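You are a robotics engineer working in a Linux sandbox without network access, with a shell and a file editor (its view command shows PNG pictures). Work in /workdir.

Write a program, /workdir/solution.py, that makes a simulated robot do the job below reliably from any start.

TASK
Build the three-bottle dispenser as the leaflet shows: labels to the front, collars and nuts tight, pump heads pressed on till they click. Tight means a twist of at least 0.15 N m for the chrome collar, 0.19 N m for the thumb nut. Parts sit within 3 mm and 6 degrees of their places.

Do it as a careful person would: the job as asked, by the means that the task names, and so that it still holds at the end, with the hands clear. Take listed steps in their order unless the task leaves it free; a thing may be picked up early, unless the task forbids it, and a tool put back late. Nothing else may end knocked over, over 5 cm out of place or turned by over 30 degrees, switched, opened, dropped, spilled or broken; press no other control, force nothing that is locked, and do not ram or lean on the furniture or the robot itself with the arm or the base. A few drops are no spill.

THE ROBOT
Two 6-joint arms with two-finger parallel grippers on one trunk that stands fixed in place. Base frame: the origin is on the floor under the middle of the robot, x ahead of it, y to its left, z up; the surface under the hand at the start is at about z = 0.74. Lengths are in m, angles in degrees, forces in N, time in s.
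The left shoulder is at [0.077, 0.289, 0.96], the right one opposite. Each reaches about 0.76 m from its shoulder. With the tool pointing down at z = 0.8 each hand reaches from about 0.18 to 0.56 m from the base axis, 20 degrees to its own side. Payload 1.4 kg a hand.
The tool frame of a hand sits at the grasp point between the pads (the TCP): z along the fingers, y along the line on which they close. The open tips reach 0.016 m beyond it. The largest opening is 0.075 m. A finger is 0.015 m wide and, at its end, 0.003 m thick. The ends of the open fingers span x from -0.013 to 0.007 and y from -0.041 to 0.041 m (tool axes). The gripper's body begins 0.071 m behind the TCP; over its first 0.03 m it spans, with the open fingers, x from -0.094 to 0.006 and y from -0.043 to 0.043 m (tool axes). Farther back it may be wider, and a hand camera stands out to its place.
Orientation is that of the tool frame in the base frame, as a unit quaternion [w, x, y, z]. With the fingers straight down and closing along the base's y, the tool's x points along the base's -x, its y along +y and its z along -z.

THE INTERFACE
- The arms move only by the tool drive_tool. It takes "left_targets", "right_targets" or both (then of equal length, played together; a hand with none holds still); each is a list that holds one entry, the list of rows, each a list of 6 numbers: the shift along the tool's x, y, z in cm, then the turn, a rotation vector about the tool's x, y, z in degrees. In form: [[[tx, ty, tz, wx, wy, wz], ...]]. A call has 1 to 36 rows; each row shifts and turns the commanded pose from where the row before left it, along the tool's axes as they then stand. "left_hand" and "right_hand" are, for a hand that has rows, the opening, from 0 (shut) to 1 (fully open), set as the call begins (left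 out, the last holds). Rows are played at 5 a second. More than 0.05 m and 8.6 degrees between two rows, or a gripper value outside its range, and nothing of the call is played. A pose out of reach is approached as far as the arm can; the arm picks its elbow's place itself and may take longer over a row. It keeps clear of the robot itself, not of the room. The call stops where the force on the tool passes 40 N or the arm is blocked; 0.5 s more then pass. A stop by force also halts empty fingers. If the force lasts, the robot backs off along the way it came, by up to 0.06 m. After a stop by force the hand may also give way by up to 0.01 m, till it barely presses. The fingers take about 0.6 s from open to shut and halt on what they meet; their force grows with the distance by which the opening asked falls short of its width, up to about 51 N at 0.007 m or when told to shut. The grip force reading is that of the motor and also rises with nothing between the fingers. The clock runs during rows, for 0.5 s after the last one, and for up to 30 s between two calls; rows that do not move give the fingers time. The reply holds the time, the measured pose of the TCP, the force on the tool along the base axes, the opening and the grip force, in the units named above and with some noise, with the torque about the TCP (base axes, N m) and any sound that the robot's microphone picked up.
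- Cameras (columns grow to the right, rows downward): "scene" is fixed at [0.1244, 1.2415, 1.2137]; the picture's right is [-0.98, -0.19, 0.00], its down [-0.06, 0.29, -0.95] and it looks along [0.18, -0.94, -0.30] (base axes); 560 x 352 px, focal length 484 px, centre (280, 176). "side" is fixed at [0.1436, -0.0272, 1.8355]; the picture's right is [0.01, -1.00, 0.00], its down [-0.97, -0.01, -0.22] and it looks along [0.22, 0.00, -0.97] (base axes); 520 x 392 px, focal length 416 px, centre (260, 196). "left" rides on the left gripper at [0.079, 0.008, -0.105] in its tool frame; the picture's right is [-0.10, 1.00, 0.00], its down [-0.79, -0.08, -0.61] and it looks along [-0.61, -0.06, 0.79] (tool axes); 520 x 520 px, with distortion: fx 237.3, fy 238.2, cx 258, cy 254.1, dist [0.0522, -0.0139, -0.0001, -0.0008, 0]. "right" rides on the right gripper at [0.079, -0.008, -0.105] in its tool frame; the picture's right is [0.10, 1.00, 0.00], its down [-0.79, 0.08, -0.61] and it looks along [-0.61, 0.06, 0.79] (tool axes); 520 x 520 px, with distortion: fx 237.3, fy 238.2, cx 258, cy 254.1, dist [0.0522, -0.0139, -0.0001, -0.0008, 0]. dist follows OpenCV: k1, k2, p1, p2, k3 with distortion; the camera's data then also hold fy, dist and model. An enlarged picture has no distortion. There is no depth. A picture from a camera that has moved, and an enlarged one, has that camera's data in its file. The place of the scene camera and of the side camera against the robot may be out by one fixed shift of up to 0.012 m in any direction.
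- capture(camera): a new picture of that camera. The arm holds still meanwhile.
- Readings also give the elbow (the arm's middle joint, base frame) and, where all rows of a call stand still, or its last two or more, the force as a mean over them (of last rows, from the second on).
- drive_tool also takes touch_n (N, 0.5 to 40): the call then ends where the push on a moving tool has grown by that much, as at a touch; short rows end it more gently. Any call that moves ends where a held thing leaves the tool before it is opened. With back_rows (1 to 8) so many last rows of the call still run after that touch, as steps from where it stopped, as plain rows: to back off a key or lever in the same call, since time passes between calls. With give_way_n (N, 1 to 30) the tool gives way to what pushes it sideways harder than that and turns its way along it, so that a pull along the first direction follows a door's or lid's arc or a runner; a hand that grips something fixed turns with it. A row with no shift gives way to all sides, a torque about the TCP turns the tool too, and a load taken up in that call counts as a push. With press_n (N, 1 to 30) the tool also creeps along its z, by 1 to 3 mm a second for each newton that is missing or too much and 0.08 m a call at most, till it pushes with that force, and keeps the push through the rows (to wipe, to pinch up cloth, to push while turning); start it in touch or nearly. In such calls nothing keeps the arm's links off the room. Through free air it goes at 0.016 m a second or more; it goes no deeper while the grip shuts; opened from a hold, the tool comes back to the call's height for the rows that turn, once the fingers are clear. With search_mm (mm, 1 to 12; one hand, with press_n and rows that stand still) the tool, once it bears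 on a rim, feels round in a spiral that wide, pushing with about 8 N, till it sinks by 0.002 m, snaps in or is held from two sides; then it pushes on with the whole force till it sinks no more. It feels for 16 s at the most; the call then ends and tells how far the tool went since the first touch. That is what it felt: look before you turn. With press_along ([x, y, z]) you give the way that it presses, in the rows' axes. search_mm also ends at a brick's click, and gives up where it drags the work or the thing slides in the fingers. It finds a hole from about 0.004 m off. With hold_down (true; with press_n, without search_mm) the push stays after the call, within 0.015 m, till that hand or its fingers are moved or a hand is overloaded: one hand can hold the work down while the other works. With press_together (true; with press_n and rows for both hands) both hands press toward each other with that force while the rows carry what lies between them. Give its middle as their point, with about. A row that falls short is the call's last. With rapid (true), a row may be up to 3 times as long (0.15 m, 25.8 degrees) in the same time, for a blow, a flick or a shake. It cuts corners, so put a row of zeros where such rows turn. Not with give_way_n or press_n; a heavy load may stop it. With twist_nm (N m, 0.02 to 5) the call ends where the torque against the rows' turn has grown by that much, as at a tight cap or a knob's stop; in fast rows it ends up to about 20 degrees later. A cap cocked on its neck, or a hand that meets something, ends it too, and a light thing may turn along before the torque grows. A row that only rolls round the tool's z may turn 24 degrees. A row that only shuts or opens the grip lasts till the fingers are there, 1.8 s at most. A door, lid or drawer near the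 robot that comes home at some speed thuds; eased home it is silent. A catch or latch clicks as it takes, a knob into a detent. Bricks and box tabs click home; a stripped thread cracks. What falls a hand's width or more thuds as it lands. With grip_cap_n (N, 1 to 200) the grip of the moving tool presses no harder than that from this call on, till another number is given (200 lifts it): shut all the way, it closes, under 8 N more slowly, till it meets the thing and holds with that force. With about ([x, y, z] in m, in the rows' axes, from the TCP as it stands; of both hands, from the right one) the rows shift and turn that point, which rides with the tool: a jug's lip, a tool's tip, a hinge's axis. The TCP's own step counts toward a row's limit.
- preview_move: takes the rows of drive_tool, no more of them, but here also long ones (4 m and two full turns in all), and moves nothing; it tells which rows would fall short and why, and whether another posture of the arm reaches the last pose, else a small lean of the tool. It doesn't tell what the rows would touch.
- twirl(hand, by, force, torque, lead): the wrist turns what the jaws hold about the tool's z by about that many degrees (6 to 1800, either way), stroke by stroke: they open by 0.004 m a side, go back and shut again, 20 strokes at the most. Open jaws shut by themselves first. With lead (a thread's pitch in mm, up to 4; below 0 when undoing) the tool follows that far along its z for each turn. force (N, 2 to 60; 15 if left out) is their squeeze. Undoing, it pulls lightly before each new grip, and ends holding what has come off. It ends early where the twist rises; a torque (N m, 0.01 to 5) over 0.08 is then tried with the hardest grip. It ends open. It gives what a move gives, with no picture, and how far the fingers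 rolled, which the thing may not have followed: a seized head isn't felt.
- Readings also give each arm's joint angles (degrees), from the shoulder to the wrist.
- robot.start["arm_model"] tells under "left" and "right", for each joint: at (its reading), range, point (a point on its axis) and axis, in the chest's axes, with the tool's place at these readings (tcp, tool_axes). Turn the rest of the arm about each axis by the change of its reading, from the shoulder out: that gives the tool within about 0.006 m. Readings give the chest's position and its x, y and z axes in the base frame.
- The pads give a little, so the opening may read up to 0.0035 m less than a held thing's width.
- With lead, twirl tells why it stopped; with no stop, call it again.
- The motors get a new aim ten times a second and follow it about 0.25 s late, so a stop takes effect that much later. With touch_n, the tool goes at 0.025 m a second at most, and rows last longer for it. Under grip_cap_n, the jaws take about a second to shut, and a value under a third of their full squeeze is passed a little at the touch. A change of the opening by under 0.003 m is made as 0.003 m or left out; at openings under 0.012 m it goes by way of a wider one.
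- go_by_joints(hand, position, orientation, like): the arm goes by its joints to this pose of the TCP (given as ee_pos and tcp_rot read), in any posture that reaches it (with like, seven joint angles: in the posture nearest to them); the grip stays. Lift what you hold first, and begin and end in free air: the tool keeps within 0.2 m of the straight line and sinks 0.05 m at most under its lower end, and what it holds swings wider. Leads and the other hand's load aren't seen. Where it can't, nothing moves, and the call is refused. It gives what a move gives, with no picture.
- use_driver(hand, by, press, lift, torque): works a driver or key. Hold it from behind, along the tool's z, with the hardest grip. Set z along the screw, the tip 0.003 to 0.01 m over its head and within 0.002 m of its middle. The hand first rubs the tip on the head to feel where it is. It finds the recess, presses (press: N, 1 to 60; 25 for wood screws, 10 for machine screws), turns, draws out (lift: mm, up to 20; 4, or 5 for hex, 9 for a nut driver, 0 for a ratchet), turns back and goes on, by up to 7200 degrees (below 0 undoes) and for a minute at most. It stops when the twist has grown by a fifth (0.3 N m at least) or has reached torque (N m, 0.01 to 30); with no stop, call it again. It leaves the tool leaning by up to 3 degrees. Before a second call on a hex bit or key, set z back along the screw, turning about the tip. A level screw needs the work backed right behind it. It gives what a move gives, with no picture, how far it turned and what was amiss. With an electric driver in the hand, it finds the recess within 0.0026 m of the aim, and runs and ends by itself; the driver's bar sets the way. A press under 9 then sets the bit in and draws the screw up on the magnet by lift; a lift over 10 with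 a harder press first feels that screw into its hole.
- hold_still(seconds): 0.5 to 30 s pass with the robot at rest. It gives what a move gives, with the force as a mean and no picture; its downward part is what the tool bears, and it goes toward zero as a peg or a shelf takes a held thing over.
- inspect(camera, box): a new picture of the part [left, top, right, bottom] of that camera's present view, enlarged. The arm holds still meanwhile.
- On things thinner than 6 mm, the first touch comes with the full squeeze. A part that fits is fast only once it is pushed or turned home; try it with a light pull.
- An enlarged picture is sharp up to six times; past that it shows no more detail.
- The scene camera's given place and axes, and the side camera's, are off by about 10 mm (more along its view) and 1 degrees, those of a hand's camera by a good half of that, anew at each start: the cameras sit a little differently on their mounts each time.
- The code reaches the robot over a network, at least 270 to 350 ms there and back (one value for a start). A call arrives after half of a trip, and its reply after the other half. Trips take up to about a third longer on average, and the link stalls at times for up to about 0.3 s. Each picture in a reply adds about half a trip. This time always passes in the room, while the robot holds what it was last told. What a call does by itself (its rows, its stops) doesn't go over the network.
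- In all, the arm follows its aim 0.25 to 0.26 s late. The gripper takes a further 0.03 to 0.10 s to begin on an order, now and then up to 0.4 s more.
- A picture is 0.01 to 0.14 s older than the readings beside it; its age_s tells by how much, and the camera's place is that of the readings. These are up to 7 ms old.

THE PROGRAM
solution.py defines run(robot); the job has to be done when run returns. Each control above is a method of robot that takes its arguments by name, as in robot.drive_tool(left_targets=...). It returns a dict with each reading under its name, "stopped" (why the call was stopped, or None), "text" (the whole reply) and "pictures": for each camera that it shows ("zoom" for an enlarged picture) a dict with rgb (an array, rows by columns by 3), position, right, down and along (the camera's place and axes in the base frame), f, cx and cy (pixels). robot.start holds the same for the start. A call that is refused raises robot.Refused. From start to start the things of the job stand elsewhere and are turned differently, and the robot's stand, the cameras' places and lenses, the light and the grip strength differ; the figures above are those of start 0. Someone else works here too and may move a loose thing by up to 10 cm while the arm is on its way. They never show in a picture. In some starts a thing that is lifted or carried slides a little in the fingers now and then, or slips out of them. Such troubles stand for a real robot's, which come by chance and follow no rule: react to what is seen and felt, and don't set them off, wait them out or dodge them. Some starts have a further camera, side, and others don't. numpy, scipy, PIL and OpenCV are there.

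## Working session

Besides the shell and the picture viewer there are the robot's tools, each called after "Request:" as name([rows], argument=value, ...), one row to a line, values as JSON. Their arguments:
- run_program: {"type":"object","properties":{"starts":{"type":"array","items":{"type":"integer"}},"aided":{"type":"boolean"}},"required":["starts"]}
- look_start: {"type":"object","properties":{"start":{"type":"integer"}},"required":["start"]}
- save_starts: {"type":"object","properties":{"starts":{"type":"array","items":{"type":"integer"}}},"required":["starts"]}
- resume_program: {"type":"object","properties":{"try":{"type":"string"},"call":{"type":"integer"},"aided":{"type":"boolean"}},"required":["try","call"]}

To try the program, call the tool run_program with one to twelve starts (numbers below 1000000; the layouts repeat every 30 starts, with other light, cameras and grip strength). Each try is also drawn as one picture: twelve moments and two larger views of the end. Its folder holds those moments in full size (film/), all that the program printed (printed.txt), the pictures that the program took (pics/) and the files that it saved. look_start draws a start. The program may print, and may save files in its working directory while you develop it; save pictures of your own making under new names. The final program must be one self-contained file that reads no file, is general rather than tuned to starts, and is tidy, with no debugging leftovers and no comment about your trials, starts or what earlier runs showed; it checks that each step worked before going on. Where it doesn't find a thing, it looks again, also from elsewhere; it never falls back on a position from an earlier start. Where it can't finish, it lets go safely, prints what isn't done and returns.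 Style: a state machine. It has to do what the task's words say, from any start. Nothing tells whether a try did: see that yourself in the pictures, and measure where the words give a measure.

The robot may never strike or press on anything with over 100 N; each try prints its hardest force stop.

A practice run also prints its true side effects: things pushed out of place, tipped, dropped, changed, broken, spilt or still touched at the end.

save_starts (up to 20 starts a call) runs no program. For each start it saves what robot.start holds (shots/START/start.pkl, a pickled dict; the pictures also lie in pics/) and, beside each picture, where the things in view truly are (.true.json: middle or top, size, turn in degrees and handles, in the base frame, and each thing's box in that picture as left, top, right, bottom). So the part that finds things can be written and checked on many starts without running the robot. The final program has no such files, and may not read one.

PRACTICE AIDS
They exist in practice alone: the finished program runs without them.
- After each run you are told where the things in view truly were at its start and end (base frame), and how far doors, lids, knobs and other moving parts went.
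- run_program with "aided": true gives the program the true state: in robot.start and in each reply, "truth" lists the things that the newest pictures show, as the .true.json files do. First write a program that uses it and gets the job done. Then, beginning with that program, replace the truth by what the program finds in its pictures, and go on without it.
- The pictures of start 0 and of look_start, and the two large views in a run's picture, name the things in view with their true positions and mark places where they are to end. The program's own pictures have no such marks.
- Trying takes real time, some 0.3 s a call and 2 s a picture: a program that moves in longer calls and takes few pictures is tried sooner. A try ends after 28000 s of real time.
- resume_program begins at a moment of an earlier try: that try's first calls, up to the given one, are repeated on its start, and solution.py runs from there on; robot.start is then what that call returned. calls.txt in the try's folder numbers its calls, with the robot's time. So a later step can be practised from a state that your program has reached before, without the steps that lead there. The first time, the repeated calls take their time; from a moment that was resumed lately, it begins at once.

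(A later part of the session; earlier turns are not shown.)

```bash
cd /workdir && cat src/80_job.py
```

```text
# ------------------------------------------------------------------------- state machine

TIGHT = 0.4             # N m, well over what collars and nuts need and well under what they bear
MOST_TROUBLES = 25
MOST_TRIES = 10         # at any one job


class Job:
    """One part that is to go to one place along the stand."""

    def __init__(self, kind, along, colour=None):
        self.kind, self.along, self.colour = kind, along * MM, colour
        self.thing, self.tries = None, 0        # the thing is set once the job is done

    def takes(self, thing):
        return thing.kind is self.kind and thing.colour == self.colour

    def __str__(self):
        return '%s at %d mm' % (self.kind.name, round(self.along / MM))


def leaflet(colours):
    """The jobs in their order, for pockets with tags of these colours."""
    steps = ((PUMP, POCKETS), (COLLAR, POCKETS), (PLATE, [0]), (NUT, POSTS), (HEAD, POCKETS))
    return ([Job(BOTTLE, along, colour) for along, colour in zip(POCKETS, colours)]
            + [Job(kind, along) for kind, places in steps for along in places])


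class Builder(Bench):
    """Each state is a method that does one step, checks it and returns the next state's name.
    A step that goes wrong raises Trouble, which leads to recover."""

    def __init__(self, robot):
        super().__init__(robot)
        self.robot, self.state, self.troubles = robot, 'find_stand', 0
        self.jobs, self.job, self.plan = leaflet(HUES), None, None
        self.calibrated = []            # the arms that are
        self.lost = None                # where the part that went missing was last known to be
        self.strokes = 0                # how many more the part that is being screwed may take

    def advance(self):
        try:
            self.state = getattr(self, self.state)()
        except (Trouble, self.robot.Refused) as trouble:
            print('%s: %s' % (self.state, trouble))
            self.troubles += 1
            if self.state in ('give_up', 'finish'):
                self.state = 'finish' if self.state == 'give_up' else None
            else:
                self.state = 'recover' if self.troubles < MOST_TROUBLES else 'give_up'

    def open_jobs(self):
        return [job for job in self.jobs if not job.thing]

    def missing(self):
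        """The kinds of which too few loose parts are known."""
        jobs = self.open_jobs()
        return {job.kind for job in jobs if sum(map(job.takes, self.loose))
                < sum(other.kind is job.kind and other.colour == job.colour for other in jobs)}

    def seat(self, job):
        return self.stand.pose @ pose((0, job.along, job.kind.seat))

    def forget(self, thing):
        """Has the next search look for this part anew."""
        self.loose.remove(thing)
        self.lost = pose(carry(thing.pose, thing.kind.middle))

    def aim(self, height):
        """The tool's pose that holds the part at this height over its goal."""
        return lifted(self.plan.goal, height) @ inverse(self.held)

    # Getting to know the table

    def find_stand(self):
        """Finds the stand with the camera of an arm that is not calibrated yet."""
        self.use(next(arm for arm in self.arms if arm not in self.calibrated))
        fit, colours = self.look_for_stand()
        if self.stand is None:
            self.stand = Thing(STAND, upright((*fit.pose[:2, 3], TABLE), yaw_of(fit.pose)))
            self.easel = Thing(EASEL, self.stand.pose)
            self.furniture += [self.stand, self.easel]
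            self.jobs = leaflet(colours)
        centre = pose(self.stand.pose[:3, 3])
        trial = self.arm.calibration.moved_to(self.arm.joints)
        trial.learn(trial.slopes(centre[:3, 3]),
                    twist_of(inverse(centre) @ fit.pose @ inverse(self.stand.pose) @ centre),
                    np.diag(np.repeat([2 * MM, 0.5 * DEG], 3) ** -2))
        self.arm.calibration = trial
        return 'calibrate'

    def calibrate(self):
        """Sights the stand from many postures, and the fingertips against it."""
        arm, views, sightings = self.arm, [], 0
        window = arm.window(carry(arm.tool, FINGERTIP + [(0, -0.05, 0), (0, 0.05, 0)]))
        for seed in range(3):
            for _ in self.tour(carry(self.stand.pose, UP * 0.03), 7, seed=seed):
                sightings += self.sight_stand()
                views.append(arm.look(window=window))
            if sightings >= 6 and arm.calibration.learn_fingertips(views, arm.opening):
                self.calibrated.append(arm)
                return 'find_stand' if len(self.calibrated) < len(self.arms) else 'survey'
        raise Trouble('the %s arm could not be calibrated' % arm.side)

    def tiles(self, shift=0.0):
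        return [carry(self.stand.pose, (x, y + shift, 0))
                for y in (-0.4, -0.2, 0, 0.2, 0.4) for x in (-0.11, 0.08)]

    def survey(self):
        """Looks over the whole table, tile by tile."""
        left, right = (carry(arm.calibration.seat(arm.calibration.values), SHOULDERS[arm.side])
                       for arm in self.arms)
        self.deck.pose = (upright((left + right) / 2, np.arctan2(*(left - right)[1::-1]) - np.pi / 2)
                          @ pose(-(SHOULDERS['left'] + SHOULDERS['right']) / 2))
        for centre in self.tiles():
            self.use(self.arms[int(centre[1] < 0)])
            for _ in self.tour(centre, 1, reach=0.32, pitch=20):
                self.look_over(centre, KINDS)
        return 'search'

    def search(self):
        """Looks for parts that are missing: near where one was lost, then anywhere."""
        lost, self.lost = self.lost, None
        near = [] if lost is None else [np.r_[lost[:2, 3], TABLE]]
        rounds = near + self.tiles(0.1) + self.tiles(-0.1)
        for centre in sorted(rounds, key=lambda centre: np.linalg.norm(centre - rounds[0])):
            if not self.missing():
                break
            self.use(self.arms[int(centre[1] < 0)])
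            for _ in self.tour(centre, 3 if centre is rounds[0] else 2, reach=0.32, pitch=25):
                scan = Scan(self.arm.look(centre + circle_points(0.17, 0.02)), centre, 0.2, 1.5 * MM)
                for kind in self.missing():
                    for stray in apart(self.strays(scan, kind))[:2]:
                        if kind in self.missing():
                            self.examine(stray)
                if not self.missing():
                    break
        if self.unseen in self.furniture:
            self.furniture.remove(self.unseen)
            self.furniture += [Thing(RACK, thing.pose) for thing in self.loose if thing.kind is PUMP]
        for thing in self.loose:        # the leaflet cannot be where a part is
            while self.easel.gap(thing.points()) < 0.015:
                self.easel.pose = self.easel.pose @ pose((5 * MM, 0, 0))
        return 'choose'

    def choose(self):
        """Takes up the next job, and plans which hand is to bring which part, and how."""
        self.plan = None
        if not self.open_jobs():
            return 'finish'
        job = self.job = self.open_jobs()[0]
        seat, choice = self.seat(job), list(filter(job.takes, self.loose))
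        if not choice or job.tries >= MOST_TRIES:
            return 'give_up'
        choice = ([thing for thing in choice if distance(thing.pose, seat) < 0.02]
                  or [thing for thing in choice if fallen(thing.pose)] or choice)
        thing, off = choice[0], carry(inverse(seat), choice[0].pose[:3, 3])
        if fallen(thing.pose):
            plans = [plan for arm in self.arms
                     for plan in plans_to_right(arm, thing, seat, self.stand, self.things())]
        elif not thing.label_known:
            return 'read_label'
        elif job.kind.slack and np.hypot(*off[:2]) < 3 * MM and off[2] < job.kind.slack + 2 * MM:
            plans = plans_in_place(self.arms, thing, seat, self.things(thing))
        else:
            plans = plans_to_seat(self.arms, choice, seat, self.stand, self.things())
        job.tries += 1
        plans = [plan for plan in plans if plan.cost < HOPELESS]
        if not plans:
            self.forget(thing)
            raise Trouble('there is no way to bring the %s' % job)
        plan = self.plan = min(plans, key=lambda plan: plan.cost)
        return 'preview' if plan.seated and (job.kind is PLATE or job.tries > 2) else 'approach'

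    def read_label(self):
        """Looks at a bottle's sides until the label is seen, or three bare ones."""
        bottle = next(filter(self.job.takes, self.loose))
        self.use(self.arms[int(bottle.pose[1, 3] < 0)])
        bodies, votes, tried = self.bodies(bottle), np.zeros(4), np.zeros(4)
        tools = lookouts(self.arm, carry(bottle.pose, UP * 0.05), self.things(), 0.24, 45)

        def prospect(tool):
            eye = carry(tool, EYE)
            return sum(np.clip(facing(face, eye) - 0.35, 0, 0.25) / (1 + tries) ** 2
                       * (1 - hidden(eye, carry(face, LABEL[::7]), bodies).mean())
                       for face, vote, tries in zip(faces(bottle.pose), votes, tried) if not vote)

        while tools and tried.sum() < 12:
            tools.sort(key=prospect)
            self.travel(tools.pop(), FULL_OPENING)
            view = self.arm.look(bottle.corners())
            shown = [facing(face, view.pose[:3, 3]) for face in faces(bottle.pose)]
            probe = part(BOTTLE, faces(bottle.pose)[np.argmin(shown)])
            tried += np.array(shown) >= min(max(shown), 0.35)
            self.loose.remove(bottle)
            seen = self.measure(view, probe, 3, 3, 3)
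            self.loose.append(bottle)
            if not seen:
                break
            bottle.pose = faces(probe.pose)[-np.argmin(shown)]
            votes += [label_shows(view, face, bottle.colour, bodies) for face in faces(bottle.pose)]
            if np.sum(votes > 0) == 1 or np.sum(votes < 0) == 3:
                bottle.pose, bottle.label_known = faces(bottle.pose)[votes.argmax()], True
                return 'choose'
        self.forget(bottle)
        raise Trouble('the label of the %s bottle was not found' % bottle.colour)

    # Fetching a part

    def preview(self):
        """Sights the stand from where the hand is going to be, as the part may hide it there."""
        plan = self.plan
        self.use(plan.arm)
        self.travel(lifted(plan.goal, plan.drop + HOVER) @ inverse(plan.thing.pose) @ plan.grasp(),
                    plan.hold.width + SPARE)
        plan.sighted = self.sight_stand()
        return 'approach'

    def approach(self):
        thing = self.plan.thing
        self.use(self.plan.arm)
        self.travel(lifted(self.plan.grasp(), HOVER), self.plan.hold.width + SPARE)
        if not self.measure(self.arm.look(thing.corners()), thing, 3, 3, 4):
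            raise Trouble('the %s is not where it was' % thing.kind.name)
        return 'grip'

    def grip(self):
        plan, thing, arm = self.plan, self.plan.thing, self.arm
        arm.arrive(plan.grasp(), HOVER + RISE)
        self.measure(arm.look(thing.corners()), thing, 1.5, 1, 2)
        if np.linalg.norm(arm.tool[:3, 3] - plan.grasp()[:3, 3]) > 1.5 * MM:
            arm.arrive(plan.grasp(), HOVER)
        arm.grip(0)
        if not arm.holds(plan.hold.width):
            raise Trouble('the fingers missed the %s' % thing.kind.name)
        held = inverse(arm.tool) @ thing.pose
        self.held = pose((0, -carry(held, (-plan.hold.ahead, 0, plan.hold.floor))[1], 0)) @ held
        self.load, self.width, plan.origin = thing, plan.hold.width, thing.pose
        return 'insert' if plan.in_place else 'lift'

    def lift(self):
        self.arm.move(lifted(self.arm.tool, clearance(self.load.kind, self.plan.origin)), stride=0.008)
        self.check_load()
        return 'bring'

    def bring(self):
        self.travel(self.aim(self.plan.drop + 0.006))
        return 'align'

    def align(self):
        """Lines the part up over its goal, and over the part that it goes onto."""
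        plan, load, job = self.plan, self.load, self.job
        below = next((other for other in self.jobs if plan.seated and other.along == job.along
                      and other.kind is {PUMP: BOTTLE, COLLAR: PUMP, HEAD: PUMP}.get(job.kind)), None)
        for _ in range(4):
            if plan.seated and load.kind is not PLATE:
                plan.sighted |= self.sight_stand()
            view = self.check_load(plan.goal[:3, 3] + UP * (plan.drop - 0.021))
            if below:
                below.thing.pose = self.seat(below)
                leeway = (1, 0.3, 1) if plan.sighted else (3, 2, 1)
                plan.sighted |= self.measure(view, below.thing, *leeway)
                plan.goal = pose((*(below.thing.pose - plan.goal)[:2, 3], 0)) @ plan.goal
            if plan.seated and not plan.sighted:
                raise Trouble('the stand is not where it was')
            turn = rotation_vector(inverse(plan.goal) @ load.pose)
            loose = 1 if plan.seated else 4
            if distance(plan.goal, load.pose) < loose * 0.8 * MM and np.abs(turn).max() < loose * DEG:
                break
            self.arm.nudge(self.aim(load.pose[2, 3] - plan.goal[2, 3] - 1 * MM))
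        return 'insert'

    # Fitting it

    def insert(self):
        """Lowers the part until it rests. If it catches on the way, the hand feels for the hole,
        and if that fails too, takes the part up a little to line it up anew."""
        arm, plan, load = self.arm, self.plan, self.load
        rest, felt = plan.goal[2, 3] + plan.slack, False
        self.follow_load()
        for _ in range(5):
            before = load.pose[2, 3]
            arm.press(4, 2 + max(before - rest, 0) / 0.014)
            self.check_load()
            if load.pose[2, 3] < rest + (1.8 if plan.seated else 5) * MM:
                return 'release' if not plan.slack else 'click' if load.kind is HEAD else 'unhand'
            if load.pose[2, 3] > before - 1 * MM:
                if felt:
                    break
                felt = True
                arm.press(8, 1, search_mm=3)
                self.follow_load()
        plan.catches += 1
        if plan.catches % 3 == 0:
            raise Trouble('the %s does not go down' % load.kind.name)
        arm.press(1, 1)
        arm.move(lifted(arm.tool, 0.012), stride=0.004)
        return 'align'

    def unhand(self):
        """From here on the part is on its thread, and the hand only turns it."""
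        plan, kind = self.plan, self.job.kind
        plan.pitch, plan.middle = plan.hold.leans[plan.row, 0], self.arm.azimuth
        plan.first, plan.last = sweep(self.arm, plan.hold, plan.goal, plan.middle, plan.pitch,
                                      self.things(plan.thing))
        plan.thing.pose = lifted(plan.goal, plan.thing.pose[2, 3] - plan.goal[2, 3])
        self.strokes = int(1.3 * SCREWED[kind] * 2 * np.pi / (plan.first - plan.last)) + 5
        self.load = None
        return 'screw'

    def swing(self, end, sink=0.0):
        """The postures that take the hand round the part's axis, to this azimuth."""
        arm, plan = self.arm, self.plan
        start = plan.middle + wrap(arm.azimuth - plan.middle)
        place = pose((*plan.goal[:2, 3], plan.thing.pose[2, 3] - sink))
        return [arm.posture(place @ plan.hold.tool(azimuth, plan.pitch))
                for azimuth in np.linspace(start, end, int(abs(end - start) / SWING) + 2)]

    def swing_back(self):
        """Opens the fingers, turns them back, and sees how far down the part is."""
        arm, thing = self.arm, self.plan.thing
        arm.follow([arm.aim] * 2 + self.swing(self.plan.first), self.width + 0.012, rest=1)
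        self.measure(arm.look(thing.corners()), thing, 2, 2)
        thing.pose = lifted(self.plan.goal, thing.pose[2, 3] - self.plan.goal[2, 3])

    def screw(self):
        """One stroke, which ends early when the twist rises."""
        arm, kind = self.arm, self.job.kind
        self.strokes -= 1
        if self.strokes < 0:
            raise Trouble('the %s does not get tight' % kind.name)
        stopped = arm.follow([arm.aim] * 4 + self.swing(self.plan.last, 1.5 * MM), 0, rest=0,
                             grip_cap_n=32, twist_nm=0.2)
        if not arm.holds(self.width):
            raise Trouble('the fingers came off the %s' % kind.name)
        self.swing_back()
        return 'tighten' if stopped else 'screw'

    def tighten(self):
        """Turns on by small steps with the hardest grip, reading the twist at rest after each."""
        arm, plan = self.arm, self.plan
        azimuth = plan.first - 12 * DEG
        arm.follow(self.swing(azimuth))
        idle = arm.torque[2]
        arm.grip(0)
        for azimuth in np.arange(azimuth, plan.last, -5 * DEG)[1:15]:
            arm.follow(self.swing(azimuth)[-1:])
            if arm.holds(self.width) and arm.torque[2] - idle > TIGHT:
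                return 'release'
        self.swing_back()
        return 'screw'

    def click(self):
        """Presses a head harder and harder until it snaps on."""
        arm, plan = self.arm, self.plan
        miss = wrap(yaw_of(self.load.pose) - yaw_of(plan.goal))
        if abs(miss) > 2 * DEG:
            arm.move(about(self.load.pose[:3, 3], -UP * miss) @ arm.tool)
        for force in (20, 26, 30):
            arm.press(force, 2.5)
            snapped = 'snap' in arm.heard
            self.check_load()
            if snapped or self.load.pose[2, 3] < plan.goal[2, 3] + 1 * MM:
                break
        arm.press(1, 2)
        return 'release'

    def release(self):
        plan = self.plan
        self.let_go(self.width)
        if plan.seated or not fallen(plan.origin):
            return 'verify'
        self.plan = None
        self.forget(plan.thing)
        return 'search'

    def verify(self):
        """Looks whether the part sits where it should, if need be from other sides."""
        plan, thing = self.plan, self.plan.thing
        for _ in itertools.chain([None], self.tour(thing.corners().mean(0), 2, reach=0.22)):
            thing.pose = plan.goal
            sighted = not plan.seated or self.sight_stand()
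            view = self.arm.look(thing.corners())
            if not self.measure(view, thing, 1.5, 2, 2, 0.5):
                continue
            if not plan.seated:
                return 'choose'
            miss = twist_of(inverse(self.seat(self.job)) @ thing.pose)
            bare = thing.kind is BOTTLE and label_shows(
                view, thing.pose, thing.colour, self.bodies(thing)) < 0
            if (sighted and not bare and np.hypot(*miss[:2]) < 2.8 * MM and abs(miss[2]) < 2.2 * MM
                    and abs(miss[5]) * thing.kind.keyed < 4 * DEG):
                self.loose.remove(thing)
                self.built.append(thing)
                self.job.thing, thing.pose = thing, self.seat(self.job)
                return 'choose'
        raise Trouble('the %s does not sit right' % thing.kind.name)

    # When something went wrong

    def recover(self):
        """With the part still in hand, tries again or puts it back. Else looks for it anew."""
        arm, plan = self.arm, self.plan
        arm.aim = arm.joints
        if self.holding() and not plan.in_place and plan.setbacks < 3:
            plan.setbacks += 1
            self.follow_load()
            arm.move(lifted(arm.tool, max(plan.goal[2, 3] + plan.drop - self.load.pose[2, 3], 0) + 0.01))
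            if plan.setbacks > 1:
                plan.goal, plan.seated = plan.origin, False
            return 'bring'
        self.follow_load()
        tool = plan and plan.grasp()
        self.let_go(plan.hold.width if plan else FULL_OPENING)
        if plan:
            arm.troubled.append(tool)
            self.plan = None
            self.forget(plan.thing)
        if len(self.calibrated) < len(self.arms):
            return 'find_stand'
        return 'check_stand' if self.job else 'survey'

    def check_stand(self):
        """Follows the stand if it was moved, and looks whether the part is on its seat."""
        job, seat = self.job, self.seat(self.job)
        self.use(min(self.arms, key=lambda arm: distance(seat, pose(SHOULDERS[arm.side]))))
        for _ in self.tour(carry(seat, UP * 0.01), 3, reach=0.25):
            if self.sight_stand():
                break
        else:
            found = self.look_for_stand()[0].pose
            move = upright((*found[:2, 3], TABLE), yaw_of(found)) @ inverse(self.stand.pose)
            for thing in [self.stand, *self.built]:
                thing.pose = move @ thing.pose
            return 'search'
        if self.lost is not None and distance(self.lost, seat) < 0.05:
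            thing = part(job.kind, lifted(seat, job.kind.slack), job.colour)
            if self.measure(self.arm.look(thing.corners()), thing, 2, 5, 5, 2):
                thing.merit = np.inf
                self.loose.append(thing)
        return 'search'

    def give_up(self):
        """Sets down what the hand may hold, where it is."""
        if self.load:
            self.follow_load()
            self.arm.press(3, 2 + (self.load.pose[2, 3] - TABLE) / 0.012)
            self.let_go(self.width)
        return 'finish'

    def finish(self):
        print('Not done: ' + ', '.join(map(str, self.open_jobs())) if self.open_jobs()
              else 'The dispenser is built.')
        for arm in sorted(self.arms, key=lambda arm: arm is not self.arm):
            self.park(arm)
        return None


def run(robot):
    builder = Builder(robot)
    while builder.state:
        builder.advance()
```

```bash
cd /workdir && cat src/75_bench.py src/70_plan.py
```

```text
# ------------------------------------------------------------------ looking and handling

SLIDES = ([np.array([x, 0, z, 0, 0, 0]) * MM for x in range(-24, 25, 6) for z in (0, 6)]
          + [np.array([0, 0, 0, 0, turn, 0]) * DEG for turn in (-30, -20, -10, 10, 20, 30)])


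class Bench:
    """What is known of the table, and the looks and moves that keep it up to date.

    The stand, where it was first seen, fixes the frame in which everything else is placed.
    """

    def __init__(self, robot):
        self.arms = [Arm(robot, side) for side in SHOULDERS]
        self.arm = self.arms[0]         # the working arm
        self.deck, self.unseen = Thing(DECK, np.eye(4)), Thing(UNSEEN, np.eye(4))
        self.stand = self.easel = None
        self.furniture = [self.deck, self.unseen]
        self.loose, self.built = [], []
        self.load = None                # the part in the working hand
        self.held = None                # its pose in the tool's frame
        self.width = 0.0                # and its width between the fingers

    def things(self, *left_out):
        return [thing for thing in self.furniture + self.loose + self.built if thing not in left_out]

    def bodies(self, *left_out):
        """What may be in the way of a look."""
        return [(thing.pose, thing.shape.solids)
                for thing in self.things(self.unseen, self.easel, *left_out)]

    def park(self, arm):
        outward = np.sign(SHOULDERS[arm.side][1])
        rest = pose((0.3, 0.46 * outward, 0.99), hand_axes(0.5 * outward, 0))
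        if distance(arm.tool, rest) > 0.02:
            self.arm = arm
            self.travel(rest, FULL_OPENING)

    def use(self, arm):
        """Makes this the working arm, and takes the other out of its way."""
        self.park(next(other for other in self.arms if other is not arm))
        self.arm = arm

    def travel(self, goal, opening=None):
        hand = hand_points(opening or self.arm.opening)
        load = carry(self.held, self.load.kind.points) if self.load else hand[:0]
        way = route(self.arm, lifted(goal, RISE), hand, load, self.things(self.load))
        self.arm.arrive(goal, way=way, opening=opening)

    def tour(self, target, count, **options):
        """Takes the open hand to one lookout on the target after another."""
        for tool in varied(self.arm, lookouts(self.arm, target, self.things(), **options), count):
            self.travel(tool, FULL_OPENING)
            yield tool

    def look_for_stand(self):
        """Searches the table for the stand. Returns its fit and the colours of its pockets."""
        for x, y in ((0.45, 0), (0.45, 0.15), (0.45, -0.15), (0.33, 0), (0.57, 0)):
            target = np.array([x, y, TABLE])
            for _ in self.tour(target, 3, reach=0.38, pitch=20):
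                found = spot_stand(self.arm.look(), target)
                if found:
                    return found
        raise Trouble('the stand is nowhere to be seen')

    def sight_stand(self):
        """Sets the working arm's calibration right by a look at the stand, if it is in sight."""
        arm, view, stand = self.arm, self.arm.look(), self.stand
        self.follow_load()
        trial = arm.calibration.moved_to(arm.joints)
        slopes, view.pose = trial.slopes(stand.pose[:3, 3]), trial.camera(arm.joints)
        spread = np.linalg.cholesky(slopes @ trial.covariance @ slopes.T)
        fit = Fit(view, STAND, stand.pose, spread, self.bodies(stand))
        if fit.quality < (0.5 if self.built else 0.6) or fit.count < 40:
            return False
        trial.learn(slopes, fit.twist, fit.information)
        arm.calibration = trial
        self.follow_load()
        return True

    def stands_free(self, thing, others):
        """Whether a part can be where it seems: borne by something, and inside of nothing."""
        lowest = thing.points()[:, 2].min() - TABLE
        return (all(other.gap(thing.points(0.6)) > 0 for other in others if other.shape is not RACK)
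                and (lowest < thing.kind.foot + 7 * MM
                     or any(other.gap(thing.points()) < 7 * MM for other in others)))

    def look_over(self, centre, kinds):
        """Takes note of the parts that stand round a point of the table as they were laid out."""
        scan = Scan(self.arm.look(centre + circle_points(0.14, 0.02)), centre, 0.17, 1.5 * MM)
        found = [thing for kind in kinds
                 for thing in spot_parts(scan, kind, [as_laid_out(kind)], self.bodies(*self.loose))
                 if self.stands_free(thing, self.things(self.unseen, *self.loose))]
        self.loose = apart(self.loose + found)

    def strays(self, scan, kind):
        """The parts of a kind, not known yet, that a scan shows lying in any way."""
        for levels in ([0.003], [0.028, 0.06, 0.092]):
            ways = [as_laid_out(kind)] + [way for level in levels for way in as_dropped(kind, level)]
            found = [thing for thing in spot_parts(scan, kind, ways, self.bodies())
                     if self.stands_free(thing, self.things(self.unseen, self.easel))]
            if found:
                break
        return found

    def examine(self, stray):
        """Looks at a stray part from close by and from several sides, to see how it lies."""
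        kind, centre = stray.kind, carry(stray.pose, stray.kind.middle)
        views, guesses = [], [stray]
        self.furniture.append(stray)
        try:
            for _ in self.tour(centre, 3, reach=0.2 if kind is not PLATE else 0.3):
                views.append(self.arm.look(centre + 1.6 * (stray.corners() - centre)))
        finally:
            self.furniture.remove(stray)
        for view in views:
            guesses += self.strays(Scan(view, centre, 0.02, 1.5 * MM), kind)
        for guess in guesses:
            fits = [self.refit(view, guess, 2, 2, 2) for view in views]
            guess.merit = (sum(fit.quality * fit.share for fit in fits)
                           / (sum(fit.share for fit in fits) + 0.2))
        best = max(guesses, key=lambda guess: guess.merit)
        if best.merit > 0.6:
            best.merit = np.inf
            self.loose.append(best)

    def refit(self, view, thing, shift, rise, turn=0.0, tilt=0.0):
        """A part's fit in a picture; it may be off by so many millimetres and degrees."""
        if fallen(thing.pose):
            turn = tilt = max(turn, 2)
        elif not thing.kind.keyed:
            turn = 0
        spread = np.array([shift * MM, shift * MM, rise * MM, tilt * DEG, tilt * DEG, turn * DEG])
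        pivot = carry(thing.pose, thing.kind.middle) if fallen(thing.pose) else None
        return Fit(view, thing.shape, thing.pose, spread, self.bodies(thing), pivot)

    def measure(self, view, thing, *leeway):
        """Corrects a part's pose by a picture. Returns whether the part was made out."""
        fit = self.refit(view, thing, *leeway)
        if fit.quality > 0.6:
            thing.pose = fit.pose
        return fit.quality > 0.6

    def follow_load(self):
        if self.load:
            self.load.pose = self.arm.tool @ self.held

    def holding(self):
        return self.load is not None and self.arm.holds(self.width)

    def check_load(self, *also):
        """Makes sure that the part is in the fingers, and measures how it sits there. Returns
        the picture, which also shows the given points."""
        load = self.load
        if not self.holding():
            raise Trouble('the %s is not in the fingers' % load.kind.name)
        self.follow_load()
        view = self.arm.look(np.vstack([load.corners(), *also]))
        self.follow_load()
        tool, others = self.arm.tool, self.bodies(load)
        spread = np.kron(np.eye(2), tool[:3, :3]) * np.r_[
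            np.array([1.5, 0.5, 1.5]) * MM, np.array([0.7, 3, 1.5]) * DEG]

        def fit_after(slide):
            return Fit(view, load.shape, tool @ step(slide) @ self.held, spread, others, carry(tool, PAD))

        fit = fit_after(np.zeros(6))
        if fit.quality < 0.8:
            slid = max(map(fit_after, SLIDES), key=lambda other: other.quality * other.share ** 0.3)
            fit = slid if slid.quality > fit.quality + 0.07 else fit
        if fit.quality > 0.6:
            self.held, load.pose = inverse(tool) @ fit.pose, fit.pose
        return view

    def let_go(self, width):
        """Opens the fingers a little wider than this, and takes the hand straight up."""
        self.load = None
        self.arm.grip(width + 0.01)
        self.arm.move(lifted(self.arm.tool, 0.04), stride=0.01)
# ------------------------------------------------------------------------------ planning

SWING = 8 * DEG             # a screwing hand turns this far in a row
STOPOVER = 1.0              # the cost of putting a part down on the way
HOPELESS = 100              # the cost of a collision


def clearance(kind, frame):
    """How far a part at this pose is lifted to come free."""
    return 0.02 if fallen(frame) else kind.draw


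def effort(arm, kind, hold, frame, rise, things, steepest=47, askew=18, sides=None):
    """For each lean and azimuth, how awkward it is to hold a part here and rise from here. The
    fingers may slant by so many degrees, and close along a line that is so far off level."""
    marks = carry(frame, np.vstack([circle_points(0.016, hold.floor + z, count=6) for z in (0, 0.012)]))
    near = [thing for thing in things if thing.shape is DECK or thing.shape is EASEL
            or distance(thing.pose, frame) < 0.35]
    bodies = [(thing.pose, thing.shape.solids) for thing in near]
    tools = grasps(kind, hold, frame)
    slant, skew = np.arccos(-tools[..., 2, 2].clip(-1, 1)), np.arcsin(np.abs(tools[..., 2, 1]).clip(0, 1))
    if kind is PLATE and frame[2, 3] < TABLE + kind.foot / 2:
        askew = 3
    table = np.full(slant.shape, np.inf)
    sides = hold.sides if sides is None else sides
    for index in map(tuple, np.argwhere(sides & (slant < steepest * DEG) & (skew < askew * DEG))):
        tool = tools[index]
        cost = strain(arm.posture(tool))
        if cost < np.inf:
            unseen = hidden(carry(tool, EYE), marks, bodies).mean()
            table[index] = (cost + strain(arm.posture(lifted(tool, rise)))
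                            + min(strain(arm.posture(lifted(tool, TABLE + 0.16 - tool[2, 3]))), 4) / 2
                            + (slant[index] / (45 * DEG)) ** 2 + (skew[index] / (12 * DEG)) ** 2
                            + sum(weight * crowding(carry(lifted(tool, height), hold.hand), near, 4 * MM)
                                  for weight, height in ((2, 0), (1, rise / 2), (1, rise + RISE)))
                            + 8 * unseen ** 2 + arm.distrust(tool))
    return table


def picking_effort(arm, thing, hold, things):
    return effort(arm, thing.kind, hold, thing.pose, max(clearance(thing.kind, thing.pose), HOVER),
                  [other for other in things if other is not thing])


def placing_effort(arm, kind, seat, things):
    table = effort(arm, kind, kind.hold, seat, kind.drop + HOVER, things, 63 if kind is PUMP else 45)
    if kind in SCREWED:
        table = (table + np.roll(table, 2, 1) + np.roll(table, -2, 1)) / 2
    return table


class Plan:
    """One hand takes a part, by the best grasp in a table of efforts, to a goal: its seat on the
    stand or a stop on the way."""

    def __init__(self, arm, thing, hold, table, goal, seated):
        self.row, self.column = np.unravel_index(table.argmin(), table.shape)
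        self.arm, self.thing, self.hold, self.cost = arm, thing, hold, table.min()
        self.goal, self.seated = goal, seated
        self.origin = thing.pose        # where the part was taken from
        self.in_place = False           # whether it sits on its seat already and need not be lifted
        self.sighted = False            # whether the stand was seen from over the goal
        self.setbacks = self.catches = 0

    def grasp(self):
        return grasps(self.thing.kind, self.hold, self.thing.pose)[self.row, self.column]

    @property
    def drop(self):
        return self.thing.kind.drop if self.seated else clearance(self.thing.kind, self.goal)

    @property
    def slack(self):
        return self.thing.kind.slack if self.seated else 0.0


def plan_any_turn(arm, thing, hold, picking, placing, goal, seated):
    """The plan for a part that may arrive with any turn about its own axis."""
    plan = Plan(arm, thing, hold, picking + placing.min(1, keepdims=True), goal, seated)
    plan.goal = goal @ upright((0, 0, 0), AZIMUTHS[placing[plan.row].argmin()] - AZIMUTHS[plan.column])
    return plan


def free_spots(stand, arms, things, count=1):
    """Bare places on the table near the stand, handy for these arms."""
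    ring = np.vstack([circle_points(radius, 0.012, count=12) for radius in (0.02, 0.05)])
    spots = [stand.pose @ pose((x, y, 0)) for x in np.arange(-0.15, 0.06, 0.025)
             for y in np.arange(-0.4, 0.41, 0.025)]

    def cost(spot):
        reach = np.array([distance(spot, pose(SHOULDERS[arm.side])) for arm in arms])
        return (np.mean(((reach - 0.35) / 0.12) ** 2) + np.exp((0.24 - spot[0, 3]) / 0.03)
                + 3 * crowding(carry(spot, ring), things, 10 * MM))

    chosen = []
    for spot in sorted(spots, key=cost):
        if len(chosen) < count and all(distance(spot, other) > 0.08 for other in chosen):
            chosen.append(spot)
    return chosen


def plans_in_place(arms, thing, seat, things):
    """Ways to take hold again of a part that sits on its seat."""
    kind = thing.kind
    if not kind.keyed:
        thing.pose = pose(thing.pose[:3, 3], seat[:3, :3])
    plans = [Plan(arm, thing, kind.hold, placing_effort(arm, kind, thing.pose, things), seat, True)
             for arm in arms]
    for plan in plans:
        plan.in_place = True
    return plans


def plans_to_seat(arms, choice, seat, stand, things):
    """Ways to bring one of these like parts to the seat, or to a stop from where it is easier."""
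    kind, hold = choice[0].kind, choice[0].kind.hold
    others = [thing for thing in things if thing not in choice]
    placing = {arm: placing_effort(arm, kind, seat, others) for arm in arms}
    picking = {(arm, thing): picking_effort(arm, thing, hold, things) for arm in arms for thing in choice}
    plans = [Plan(arm, thing, hold, table + placing[arm], seat, True) if kind.keyed
             else plan_any_turn(arm, thing, hold, table, placing[arm], seat, True)
             for (arm, thing), table in picking.items()]
    (first, thing), table = min(picking.items(), key=lambda item: item[1].min())
    second = min(arms, key=lambda arm: placing[arm].min())
    least = table.min() + placing[second].min() + STOPOVER
    if kind not in (PUMP, PLATE) and least < min(plan.cost for plan in plans):
        spot, = free_spots(stand, (first, second), things)
        others = [other for other in things if other is not thing]
        there = {arm: effort(arm, kind, hold, spot, kind.draw, others, sides=True)
                 for arm in {first, second}}
        ending = placing[second] if kind.keyed else placing[second].min(1, keepdims=True)
        for shift, turn in enumerate(AZIMUTHS):
            plan = Plan(first, thing, hold, table + np.roll(there[first], -shift, 1),
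                        spot @ upright((0, 0, 0), turn), False)
            plan.cost += STOPOVER + (np.roll(there[second], -shift, 1) + ending).min()
            plans.append(plan)
    return plans


def plans_to_right(arm, thing, seat, stand, things):
    """Ways to stand up a part that fell over, or at first only to lay it down so that this gets
    easier. A pump cannot stand, so it goes straight to its seat."""
    kind, others = thing.kind, [other for other in things if other is not thing]
    holds, spins = (kind.holds[1:], (90, -90)) if kind is HEAD else (kind.holds, [0])
    sides = None if kind in (HEAD, PLATE) else np.abs(np.sin(AZIMUTHS)) < 0.1
    picking = {hold: picking_effort(arm, thing, hold, things) for hold in holds}
    if min(table.min() for table in picking.values()) >= HOPELESS:
        return []
    spots = [spot @ upright((0, 0, 0), yaw) for spot in free_spots(stand, [arm], others, 2)
             for yaw in AZIMUTHS[::2]]

    def goals(tips, steepest):
        frames = [spot @ kind.resting(tip, spin) for spot in spots for tip in tips for spin in spins]
        return [(frame, {hold: effort(arm, kind, hold, frame, 0.02, others, steepest, sides=sides)
                         for hold in holds}) for frame in frames]

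    def plans(goal, tables):
        return [Plan(arm, thing, hold, picking[hold] + table, goal, False) if kind is HEAD
                else plan_any_turn(arm, thing, hold, picking[hold], table, goal, goal is seat)
                for hold, table in tables.items()]

    if kind is PUMP:
        standing = [(seat, {kind.hold: placing_effort(arm, kind, seat, others)})]
    else:
        standing = goals([0] if kind is BOTTLE else [12, 24], 63)
    ending = {hold: np.min([tables[hold].min(1) for _, tables in standing], 0) for hold in standing[0][1]}
    found = [plan for goal in standing for plan in plans(*goal)]
    for goal, tables in goals((83, 104) if kind is PUMP else (90, 100), 47):
        onward = min((tables[hold].min(1) + costs).min() for hold, costs in ending.items())
        for plan in plans(goal, tables):
            plan.cost += 3 * STOPOVER + min(onward, HOPELESS / 2)
            found.append(plan)
    return found


def sweep(arm, hold, seat, azimuth, pitch, things):
    """How far the hand can swing round a screwed part, either way from this azimuth."""
    def free(angle):
        tool = pose(seat[:3, 3]) @ hold.tool(angle, pitch)
        return (max(strain(arm.posture(lifted(tool, rise))) for rise in (0, 0.012)) < 0.9
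                and crowding(carry(tool, hold.hand), things, 4 * MM) < 0.6)

    ends = []
    for way in (1, -1):
        count = next((count for count in range(3, 12)
                      if not free(azimuth + way * (count + 1) * SWING)), 12)
        ends.append(azimuth + way * count * SWING)
    return ends
```

```bash
cd /workdir && cat src/60_world.py src/65_find.py
```

```text
# --------------------------------------------------------------------------------- world

AZIMUTHS = wrap(np.arange(24) * 15 * DEG)
PITCHES = (-145, -134, -120, -105, -90, -75, -62, -54, -46, -30, -20, -10, 0, 8, 16, 23, 30, 36, 42,
           48, 56, 62, 75, 90, 105, 120, 134, 145)
SPARE = 0.014                           # the fingers open by this much more than a part's width
HOVER = 0.025                           # a hand stops this far above for a look
PAD = np.array([-1, 0, 10]) * MM        # the point between the pads that meets a part's axis


class Hold:
    """A way to grip a part, in millimetres and degrees.

    width: between the fingers; floor: the lowest that they may reach on the part; ahead: how far
    their middle is off its axis, toward -x; sides: the azimuths that the hand may have, give or
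    take; leans: the pitches and rolls that it may have. All count from the part's own axes.
    """

    def __init__(self, width, floor, sides=(0,), give=180, ahead=0, pitches=PITCHES, rolls=(0,)):
        self.width, self.floor, self.ahead = width * MM, floor * MM, ahead * MM
        self.sides = np.abs(wrap(AZIMUTHS[:, None] - np.array(sides) * DEG)).min(1) < (give + 1) * DEG
        self.leans = np.array(list(itertools.product(pitches, rolls))) * DEG
        self.tools = np.array([[self.tool(azimuth, *lean) for azimuth in AZIMUTHS]
                               for lean in self.leans])
        self.hand = hand_points(self.width + SPARE)

    def tool(self, azimuth, pitch, roll=0.0):
        """The tool's pose in the part's frame."""
        axes = hand_axes(azimuth, pitch, roll)
        height = self.floor + (6 * abs(np.cos(pitch)) + 7 * abs(np.sin(pitch))) * MM
        return pose((-self.ahead, 0, height) - axes @ PAD, axes)


class Kind:
    """How a kind of part is found and handled, in millimetres and degrees.

    tone: the test of its colour; yaws: the turns in which it looks different; holds: the usual
    one, then others for a part that fell over; falls: how it may come to lie (see resting);
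    foot: its height over the table as it is laid out; draw: how far it is lifted to come free;
    seat: its height on the stand; slack: how much higher it rests before it is screwed or pressed
    home; drop: how far over its seat it is clear of everything.
    """

    def __init__(self, name, shape, tone, yaws, holds, falls, draw, seat, drop, slack=0, foot=0):
        self.name, self.shape, self.tone, self.yaws = name, shape, tone, yaws
        self.holds, self.hold, self.falls, self.keyed = holds, holds[0], falls, len(yaws) > 1
        self.draw, self.seat, self.drop, self.slack, self.foot = np.array(
            [draw, seat, drop, slack, foot]) * MM
        self.points = np.vstack([solid.surface(9 * MM) for solid in shape.solids])
        self.middle = (self.points.min(0) + self.points.max(0)) / 2
        shown = self.points[self.points[:, 2] >= 0.7 * self.points[:, 2].max()]
        self.skin = 0.8 * shown + 0.2 * shown.mean(0)

    def resting(self, tip, spin=0):
        """Its pose on a level place when it is spun about its axis, then tipped about y."""
        turn = rotation([0, tip * DEG, 0]) @ rotation(UP * spin * DEG)
        return pose(-np.r_[turn[:2] @ self.middle, (self.points @ turn[2]).min()], turn)


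def vivid(saturation, value):
    return saturation > 0.3 and value > 0.35


def pale(saturation, value):
    return saturation < 0.55 and value > 0.35


def dark(saturation, value):
    return saturation < 0.5 and value < 0.45


SQUARE = (0, 90, 180, 270)
BOTTLE = Kind('bottle', bottle_shape(), vivid, range(0, 90, 8),
              [Hold(23.8, 87.5), Hold(44, 55, SQUARE, 0), Hold(44, 20, SQUARE, 0)], [(90, 0)],
              draw=20, seat=6, drop=18)
PUMP = Kind('pump', pump_shape(), pale, [0], [Hold(14, 72.5), Hold(12, 50)], [(78, 0), (104, 0)],
            draw=80, seat=36, drop=68, foot=6)
COLLAR = Kind('collar', collar_shape(), pale, [0], [Hold(31.6, 2.5)], [(90, 0), (180, 0)],
              draw=16, seat=94.7, drop=39, slack=6.3)
PLATE = Kind('plate', plate_shape(), pale, range(-90, 90, 3),
             [Hold(50, -4, (90, 270), 0, pitches=range(-20, 31, 10), 
                   rolls=(-14, -11, -8, -4, 0, 4, 8, 11, 14))],
             [(0, 0)], draw=20, seat=92, drop=42, foot=12)
NUT = Kind('nut', nut_shape(), vivid, [0], [Hold(25.8, 4)], [(90, 0), (180, 0)],
           draw=16, seat=96, drop=15, slack=7.3)
HEAD = Kind('head', head_shape(), dark, range(0, 360, 10),
            [Hold(26, 8, (0, 180), 30), Hold(44.9, 5, (90, 270), 15, ahead=9.5)],
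            [(90, 107), (90, -107), (180, 0)], draw=16, seat=124, drop=14, slack=7)
KINDS = (BOTTLE, PUMP, COLLAR, PLATE, NUT, HEAD)
SCREWED = {COLLAR: 3.2, NUT: 6.1}       # with the turns that they take


def fallen(frame):
    return tilt_of(frame) > 15 * DEG


class Thing:
    def __init__(self, shape, frame, kind=None, colour=None):
        self.shape, self.pose, self.kind, self.colour = shape, frame, kind, colour
        self.merit = 0.0                    # how well it was seen
        self.label_known = kind is not BOTTLE
        corners = np.vstack([solid.corners for solid in shape.solids])
        self.low, self.high = corners.min(0), corners.max(0)

    def corners(self):
        return carry(self.pose, box_corners(*zip(self.low, self.high)))

    def points(self, scale=1.0):
        """Points all over a part, or inside it."""
        return carry(self.pose, self.kind.middle + scale * (self.kind.points - self.kind.middle))

    def gap(self, points):
        """The least distance to the points; infinite if they are all far off."""
        local = carry(inverse(self.pose), points)
        local = local[((local > self.low - 0.04) & (local < self.high + 0.04)).all(1)]
        return min(solid.gap(local).min(initial=np.inf) for solid in self.shape.solids)


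def part(kind, frame, colour=None):
    return Thing(kind.shape, frame, kind, colour)


def crowding(points, things, scale):
    """Grows as the points come within some times scale of things or of the table."""
    gaps = np.array([thing.gap(points) for thing in things] + [points[:, 2].min() - TABLE + 2 * MM])
    return np.exp(-gaps / scale).sum() + 100 * np.sum(gaps < 0.5 * MM)


def grasps(kind, hold, frame):
    """The tool's poses, by lean and azimuth, for holding a part at this pose. They are raised
    where a fingertip would meet the table."""
    tools, spread = frame @ hold.tools, (hold.width + SPARE) / 2
    tips = np.array(box_corners((-5.5 * MM, 6 * MM), (-spread, spread), (16 * MM,)))
    lowest = (tools[..., 2, :3] @ tips.T).min(-1) + tools[..., 2, 3]
    ground = carry(frame, kind.points)[:, 2].min()
    ground = min(ground, ground - kind.foot, key=lambda height: abs(height - TABLE))
    tools[..., 2, 3] += np.maximum(min(ground, TABLE + 3 * MM) + 0.7 * MM - lowest, 0)
    return tools


def viewpoint(target, axes, forward_angle, side_angle, reach):
    """The tool's pose from which its camera sees the target at these angles from the fingers."""
    sight = np.array([-np.tan(forward_angle), np.tan(side_angle), 1])
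    return pose(target - axes @ (EYE + reach * sight / np.linalg.norm(sight)), axes)


class Relief:
    """How high the table and the things on it reach, with a margin all round."""

    CELL = 4 * MM
    GRID = np.moveaxis(np.mgrid[-0.1:0.9:CELL, -0.9:0.9:CELL], 0, 2)

    def __init__(self, things, margin):
        self.heights = np.full(self.GRID.shape[:2], TABLE + margin)
        for thing in things:
            corners, back = thing.corners(), inverse(thing.pose)
            cells = tuple(map(slice, self.cell(corners.min(0) - 2 * margin),
                              self.cell(corners.max(0) + 2 * margin) + 1))
            floor = np.insert(self.GRID[cells].reshape(-1, 2), 2, 0, axis=1)
            for solid in thing.shape.solids:
                free = solid.entry(carry(back, UP * 1000), carry(back, floor), margin)
                self.heights[cells] = np.maximum(
                    self.heights[cells], 1000 * (1 - free).reshape(self.heights[cells].shape))

    def cell(self, points):
        index = np.round((points[..., :2] - self.GRID[0, 0]) / self.CELL).astype(int)
        return np.clip(index, 0, np.array(self.heights.shape) - 1)

    def lift(self, points):
        """How much higher the points have to be (or may be lower) to be clear."""
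        return (self.heights[tuple(self.cell(points).T)] - points[:, 2]).max()


def paced(side, stops):
    """Postures through these stops (the first left out), one for each row, at an even pace."""
    dense = np.vstack([np.linspace(*pair, 4, endpoint=False) for pair in zip(stops, stops[1:])]
                      + [stops[-1]])
    tools = [forward(side, joints) for joints in dense]
    moves = np.array([twist_of(inverse(last) @ tool) for last, tool in zip(tools, tools[1:])])
    rows = np.r_[0, np.cumsum(np.maximum(np.linalg.norm(moves[:, :3], axis=1) / 0.025,
                                         np.linalg.norm(moves[:, 3:], axis=1) / (5.5 * DEG)))]
    times = np.linspace(0, rows[-1], int(rows[-1]) + 2)[1:]
    return list(np.array([np.interp(times, rows, angles) for angles in dense.T]).T)


def route(arm, goal, hand, load, things):
    """The postures that take the hand to a pose, round or over what is in the way. hand and load
    are points in the tool's frame. A load is kept low over the table wherever there is room."""
    points, relief = np.vstack([hand, load]), Relief(things, 0.014 if len(load) else 0.02)
    ends = [arm.aim, arm.posture(goal)]
    direct = [arm.calibration.tool(joints) for joints in [arm.aim] + paced(arm.side, ends)]
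    heading = np.arctan2(*(goal - direct[0])[1::-1, 3])
    lanes = [pose(rotation(UP * heading)[:, 1] * 0.025 * lane) for lane in range(-7, 8)]
    tools = np.array([lane @ tool for tool in direct for lane in lanes])
    lifts = np.array([relief.lift(carry(tool, points)) for tool in tools])
    tools[:, 2, 3] += lifts if len(load) else np.maximum(lifts, 0)
    heights = np.array([carry(tool, load)[:, 2].min() - TABLE if len(load) else 0 for tool in tools])
    rises = ndimage.maximum_filter(tools[:, 2, 3].reshape(-1, len(lanes)), 3).ravel() - tools[:, 2, 3]
    strains = np.minimum([max(strain(arm.posture(lifted(tool, height))) for height in {0, rise})
                          for tool, rise in zip(tools, rises)], 300)
    grid = np.argwhere(np.ones((len(direct), len(lanes))))
    steps = tools[:, None, :3, 3] - tools[:, :3, 3]
    costs = ((np.hypot(steps[..., 0], steps[..., 1]) + np.abs(steps[..., 2]) + 2 * MM)
             * (1 + (heights[:, None] + heights) / 0.06) + 0.02 * strains)
    costs[np.abs(grid[:, None] - grid).max(2) != 1] = 0
    chain = [len(tools) - 1 - len(lanes) // 2]
    before = dijkstra(costs, indices=len(lanes) // 2, return_predecessors=True)[1]
    while before[chain[0]] >= 0:
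        chain.insert(0, before[chain[0]])
    tools = tools[chain]
    tools[:, 2, 3] = ndimage.maximum_filter1d(tools[:, 2, 3], 3)
    tools[[0, -1], 2, 3] = np.maximum(tools[[0, -1], 2, 3], (direct[0][2, 3], goal[2, 3]))
    stops = [joints for pair in zip([direct[0], *tools], [*tools, goal]) for joints in arm.line(*pair, 0.03)]
    stops = np.clip(stops, JOINT_LOW + 2 * DEG, JOINT_HIGH - 2 * DEG)
    path = paced(arm.side, [ends[0], *stops[:-1], ends[1]])
    if any(crowding(carry(arm.calibration.tool(joints), points), things, MM) >= 100
           for joints in path[1:]):
        raise Trouble('no clear way for the %s hand' % arm.side)
    return path


def lookouts(arm, target, things, reach=0.3, pitch=40, seed=0):
    """Clear poses of the tool from which its camera sees the target."""
    random, found = np.random.default_rng(seed), []
    heading = np.arctan2(*(target - SHOULDERS[arm.side])[1::-1])
    for _ in range(300):
        azimuth, lean, roll, ahead, aside = random.uniform(
            (-85, 0, -15, 0, -15), (85, pitch, 15, 18, 15)) * DEG
        tool = viewpoint(target, hand_axes(heading + azimuth, lean, roll), ahead, aside,
                         reach + random.uniform(-0.04, 0.04))
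        if (strain(arm.posture(tool)) < 0.7
                and crowding(carry(tool, OPEN_HAND), things, 10 * MM) < 0.2):
            found.append(tool)
    return found


def varied(arm, tools, count):
    """Some of these poses: a middling one, then those with the most unlike postures."""
    if not tools:
        return []
    postures = np.array([arm.posture(tool) for tool in tools])
    chosen = [np.linalg.norm(postures - postures.mean(0), axis=1).argmin()]
    while len(chosen) < min(count, len(tools)):
        chosen.append(np.linalg.norm(postures[:, None] - postures[chosen], axis=2).min(1).argmax())
    return [tools[index] for index in chosen[:1] + sorted(chosen[1:], key=lambda i: postures[i, 5])]
# ------------------------------------------------------------------------ finding things

HUES = {'orange': 31, 'green': 90, 'blue': 207}


def colour_at(view, points):
    """The nearest hue's name, the saturation and the brightness (against the whole picture's)
    that the picture shows at these points."""
    rgb = np.median(sample(view.rgb, view.project(points)), 0).astype(np.float32)
    hue, saturation, value = cv2.cvtColor(rgb[None, None], cv2.COLOR_RGB2HSV)[0, 0]
    return (min(HUES, key=lambda name: abs(HUES[name] - hue)), saturation,
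            value / np.percentile(view.rgb.max(2), 75))


class Scan:
    """A picture laid flat over a square of the table, to look for shapes as seen from above."""

    MARGIN = 0.14

    def __init__(self, view, centre, reach, cell):
        self.view, self.cell, self.levels = view, cell, {}
        self.margin, count = int(self.MARGIN / cell), int((reach + self.MARGIN) / cell)
        self.grid = centre[:2] + cell * np.moveaxis(np.mgrid[-count:count, -count:count], 0, 2)

    def level(self, height):
        """The edges at a height, as complex numbers: their strength at twice their angle."""
        if height not in self.levels:
            pixels = self.view.project(np.dstack([self.grid, np.full(self.grid.shape[:2], height)]))
            flat = np.log(sample(self.view.light, pixels) + 0.015)
            along_x, along_y = np.gradient(flat, axis=(0, 1))
            edges = -((along_x + 1j * along_y) ** 2).sum(2)
            edges *= ((pixels > 8) & (pixels < self.view.size - 8)).all(2)
            self.levels[height] = ndimage.gaussian_filter(edges / (np.abs(edges) + 0.02), 0.8)
        return self.levels[height]

    def score(self, shape, frame):
        """For each cell, how well the shape would lie on edges if it stood there."""
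        plan = shape.outline(carry(inverse(frame), UP * 1000))
        points, along = carry(frame, plan[:, :3]), plan[:, 3:] @ frame[:3, :3].T
        flat = np.flatnonzero(np.abs(along[:, 2]) < 0.5)
        flat, size = flat[::len(flat) // 150 + 1], len(self.grid) - 2 * self.margin
        total = np.zeros((size, size), np.complex64)
        for point, (x, y, _) in zip(points[flat], along[flat]):
            row, column = self.margin + np.round(point[:2] / self.cell).astype(int)
            edges = self.level(round(point[2] / (4 * MM)) * 4 * MM)
            total += edges[row:row + size, column:column + size] * complex(x, -y) ** 2
        return total.real / len(flat)

    def find(self, shape, frames, count):
        """The likeliest poses. Each is one of these frames, moved over the table."""
        scores = np.array([self.score(shape, frame) for frame in frames])
        best = scores.max(0)
        peaks = np.argwhere((best == ndimage.maximum_filter(best, 11)) & (best > 0.15))
        return [pose((*self.grid[self.margin + row, self.margin + column], 0))
                @ frames[scores[:, row, column].argmax()]
                for row, column in sorted(peaks, key=lambda peak: -best[tuple(peak)])[:count]]


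def spot_stand(view, centre):
    """The stand's fit in a picture and the colours of its pockets' tags, or None."""
    frames = [upright(UP * TABLE, yaw * DEG) for yaw in range(-88, 90, 4)]
    tags = [np.mgrid[-33:-28:2, y - 21:y + 22:2, 24:25].reshape(3, -1).T * MM for y in POCKETS]
    for guess in Scan(view, centre, 0.25, 3 * MM).find(STAND, frames, 3):
        fit = Fit(view, STAND, guess, np.repeat([12 * MM, 2.5 * DEG], 3))
        colours = [colour_at(view, carry(fit.pose, tag))[0] for tag in tags]
        if fit.quality > 0.65 and view.sees(carry(fit.pose, np.vstack(tags))).mean() > 0.9:
            if set(colours) == set(HUES):
                return fit, colours
    return None


def faces(bottle):
    """A bottle's pose with each of its four sides in turn taken for the label."""
    return [bottle @ upright((0, 0, 0), quarter * 90 * DEG) for quarter in range(4)]


def facing(bottle, eye):
    """How squarely the label is turned toward the eye."""
    sight = carry(inverse(bottle), eye) - LABEL.mean(0)
    return -sight[0] / np.linalg.norm(sight)


def label_shows(view, bottle, colour, others):
    """1 if the label is where this pose has it, -1 if that side is bare, 0 if it isn't seen."""
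    points = carry(bottle, LABEL)
    points = points[view.sees(points, others)]
    if facing(bottle, view.pose[:3, 3]) < 0.35 or len(points) < 0.4 * len(LABEL):
        return 0
    hue, saturation, _ = colour_at(view, points)
    tint = saturation - 0.15 * (hue == 'orange')        # white looks warm under lamps
    return -1 if hue == colour and tint > 0.28 else int(tint < 0.2)


def as_laid_out(kind):
    """The poses to try for a part that stands as it was laid out, and how far off they may be."""
    return ([upright(UP * (TABLE + kind.foot), yaw * DEG) for yaw in kind.yaws],
            np.array([2 * MM, 2 * MM, 2 * MM, 0, 0, 4 * DEG * kind.keyed]))


def as_dropped(kind, level):
    """The like for each way in which it may have come to rest about this high over the table."""
    loosely = np.array([4 * MM, 4 * MM, 8 * MM, 7 * DEG, 7 * DEG, 4 * DEG])
    ways = [([upright(UP * (TABLE + level), yaw * DEG) @ kind.resting(tip, spin)
              for yaw in (range(0, 360, 6) if tip % 180 else kind.yaws)], loosely)
            for tip, spin in kind.falls]
    if not kind.foot:
        frames, spread = as_laid_out(kind)
        ways.append(([lifted(frame, level) for frame in frames], np.where(spread, loosely, 0)))
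    return ways


def spot_parts(scan, kind, ways, others):
    """The parts of a kind that a scan shows, at rest in one of these ways."""
    view, found = scan.view, []
    for frames, spread in ways:
        for guess in scan.find(kind.shape, frames, 8):
            colour, saturation, value = colour_at(view, carry(guess, kind.skin))
            if not kind.tone(saturation, value):
                continue
            if kind is BOTTLE:
                guess = min(faces(guess), key=lambda face: facing(face, view.pose[:3, 3]))
            rack = [(guess, RACK.solids)] if kind is PUMP and not fallen(guess) else []
            fit = Fit(view, kind.shape, guess, spread, others + rack, carry(guess, kind.middle))
            if fit.quality > 0.64 and fit.share > (0.45 if rack else 0.75):
                found.append(part(kind, fit.pose, colour if kind is BOTTLE else None))
                found[-1].merit = fit.quality ** 2 * fit.count * fit.share
    return found


def apart(things):
    """Of things that would be in one another's place, only the one that was seen best."""
    kept = []
    for thing in sorted(things, key=lambda thing: -thing.merit):
        if all(other.gap(thing.points()) > 3 * MM for other in kept):
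            kept.append(thing)
    return kept
```

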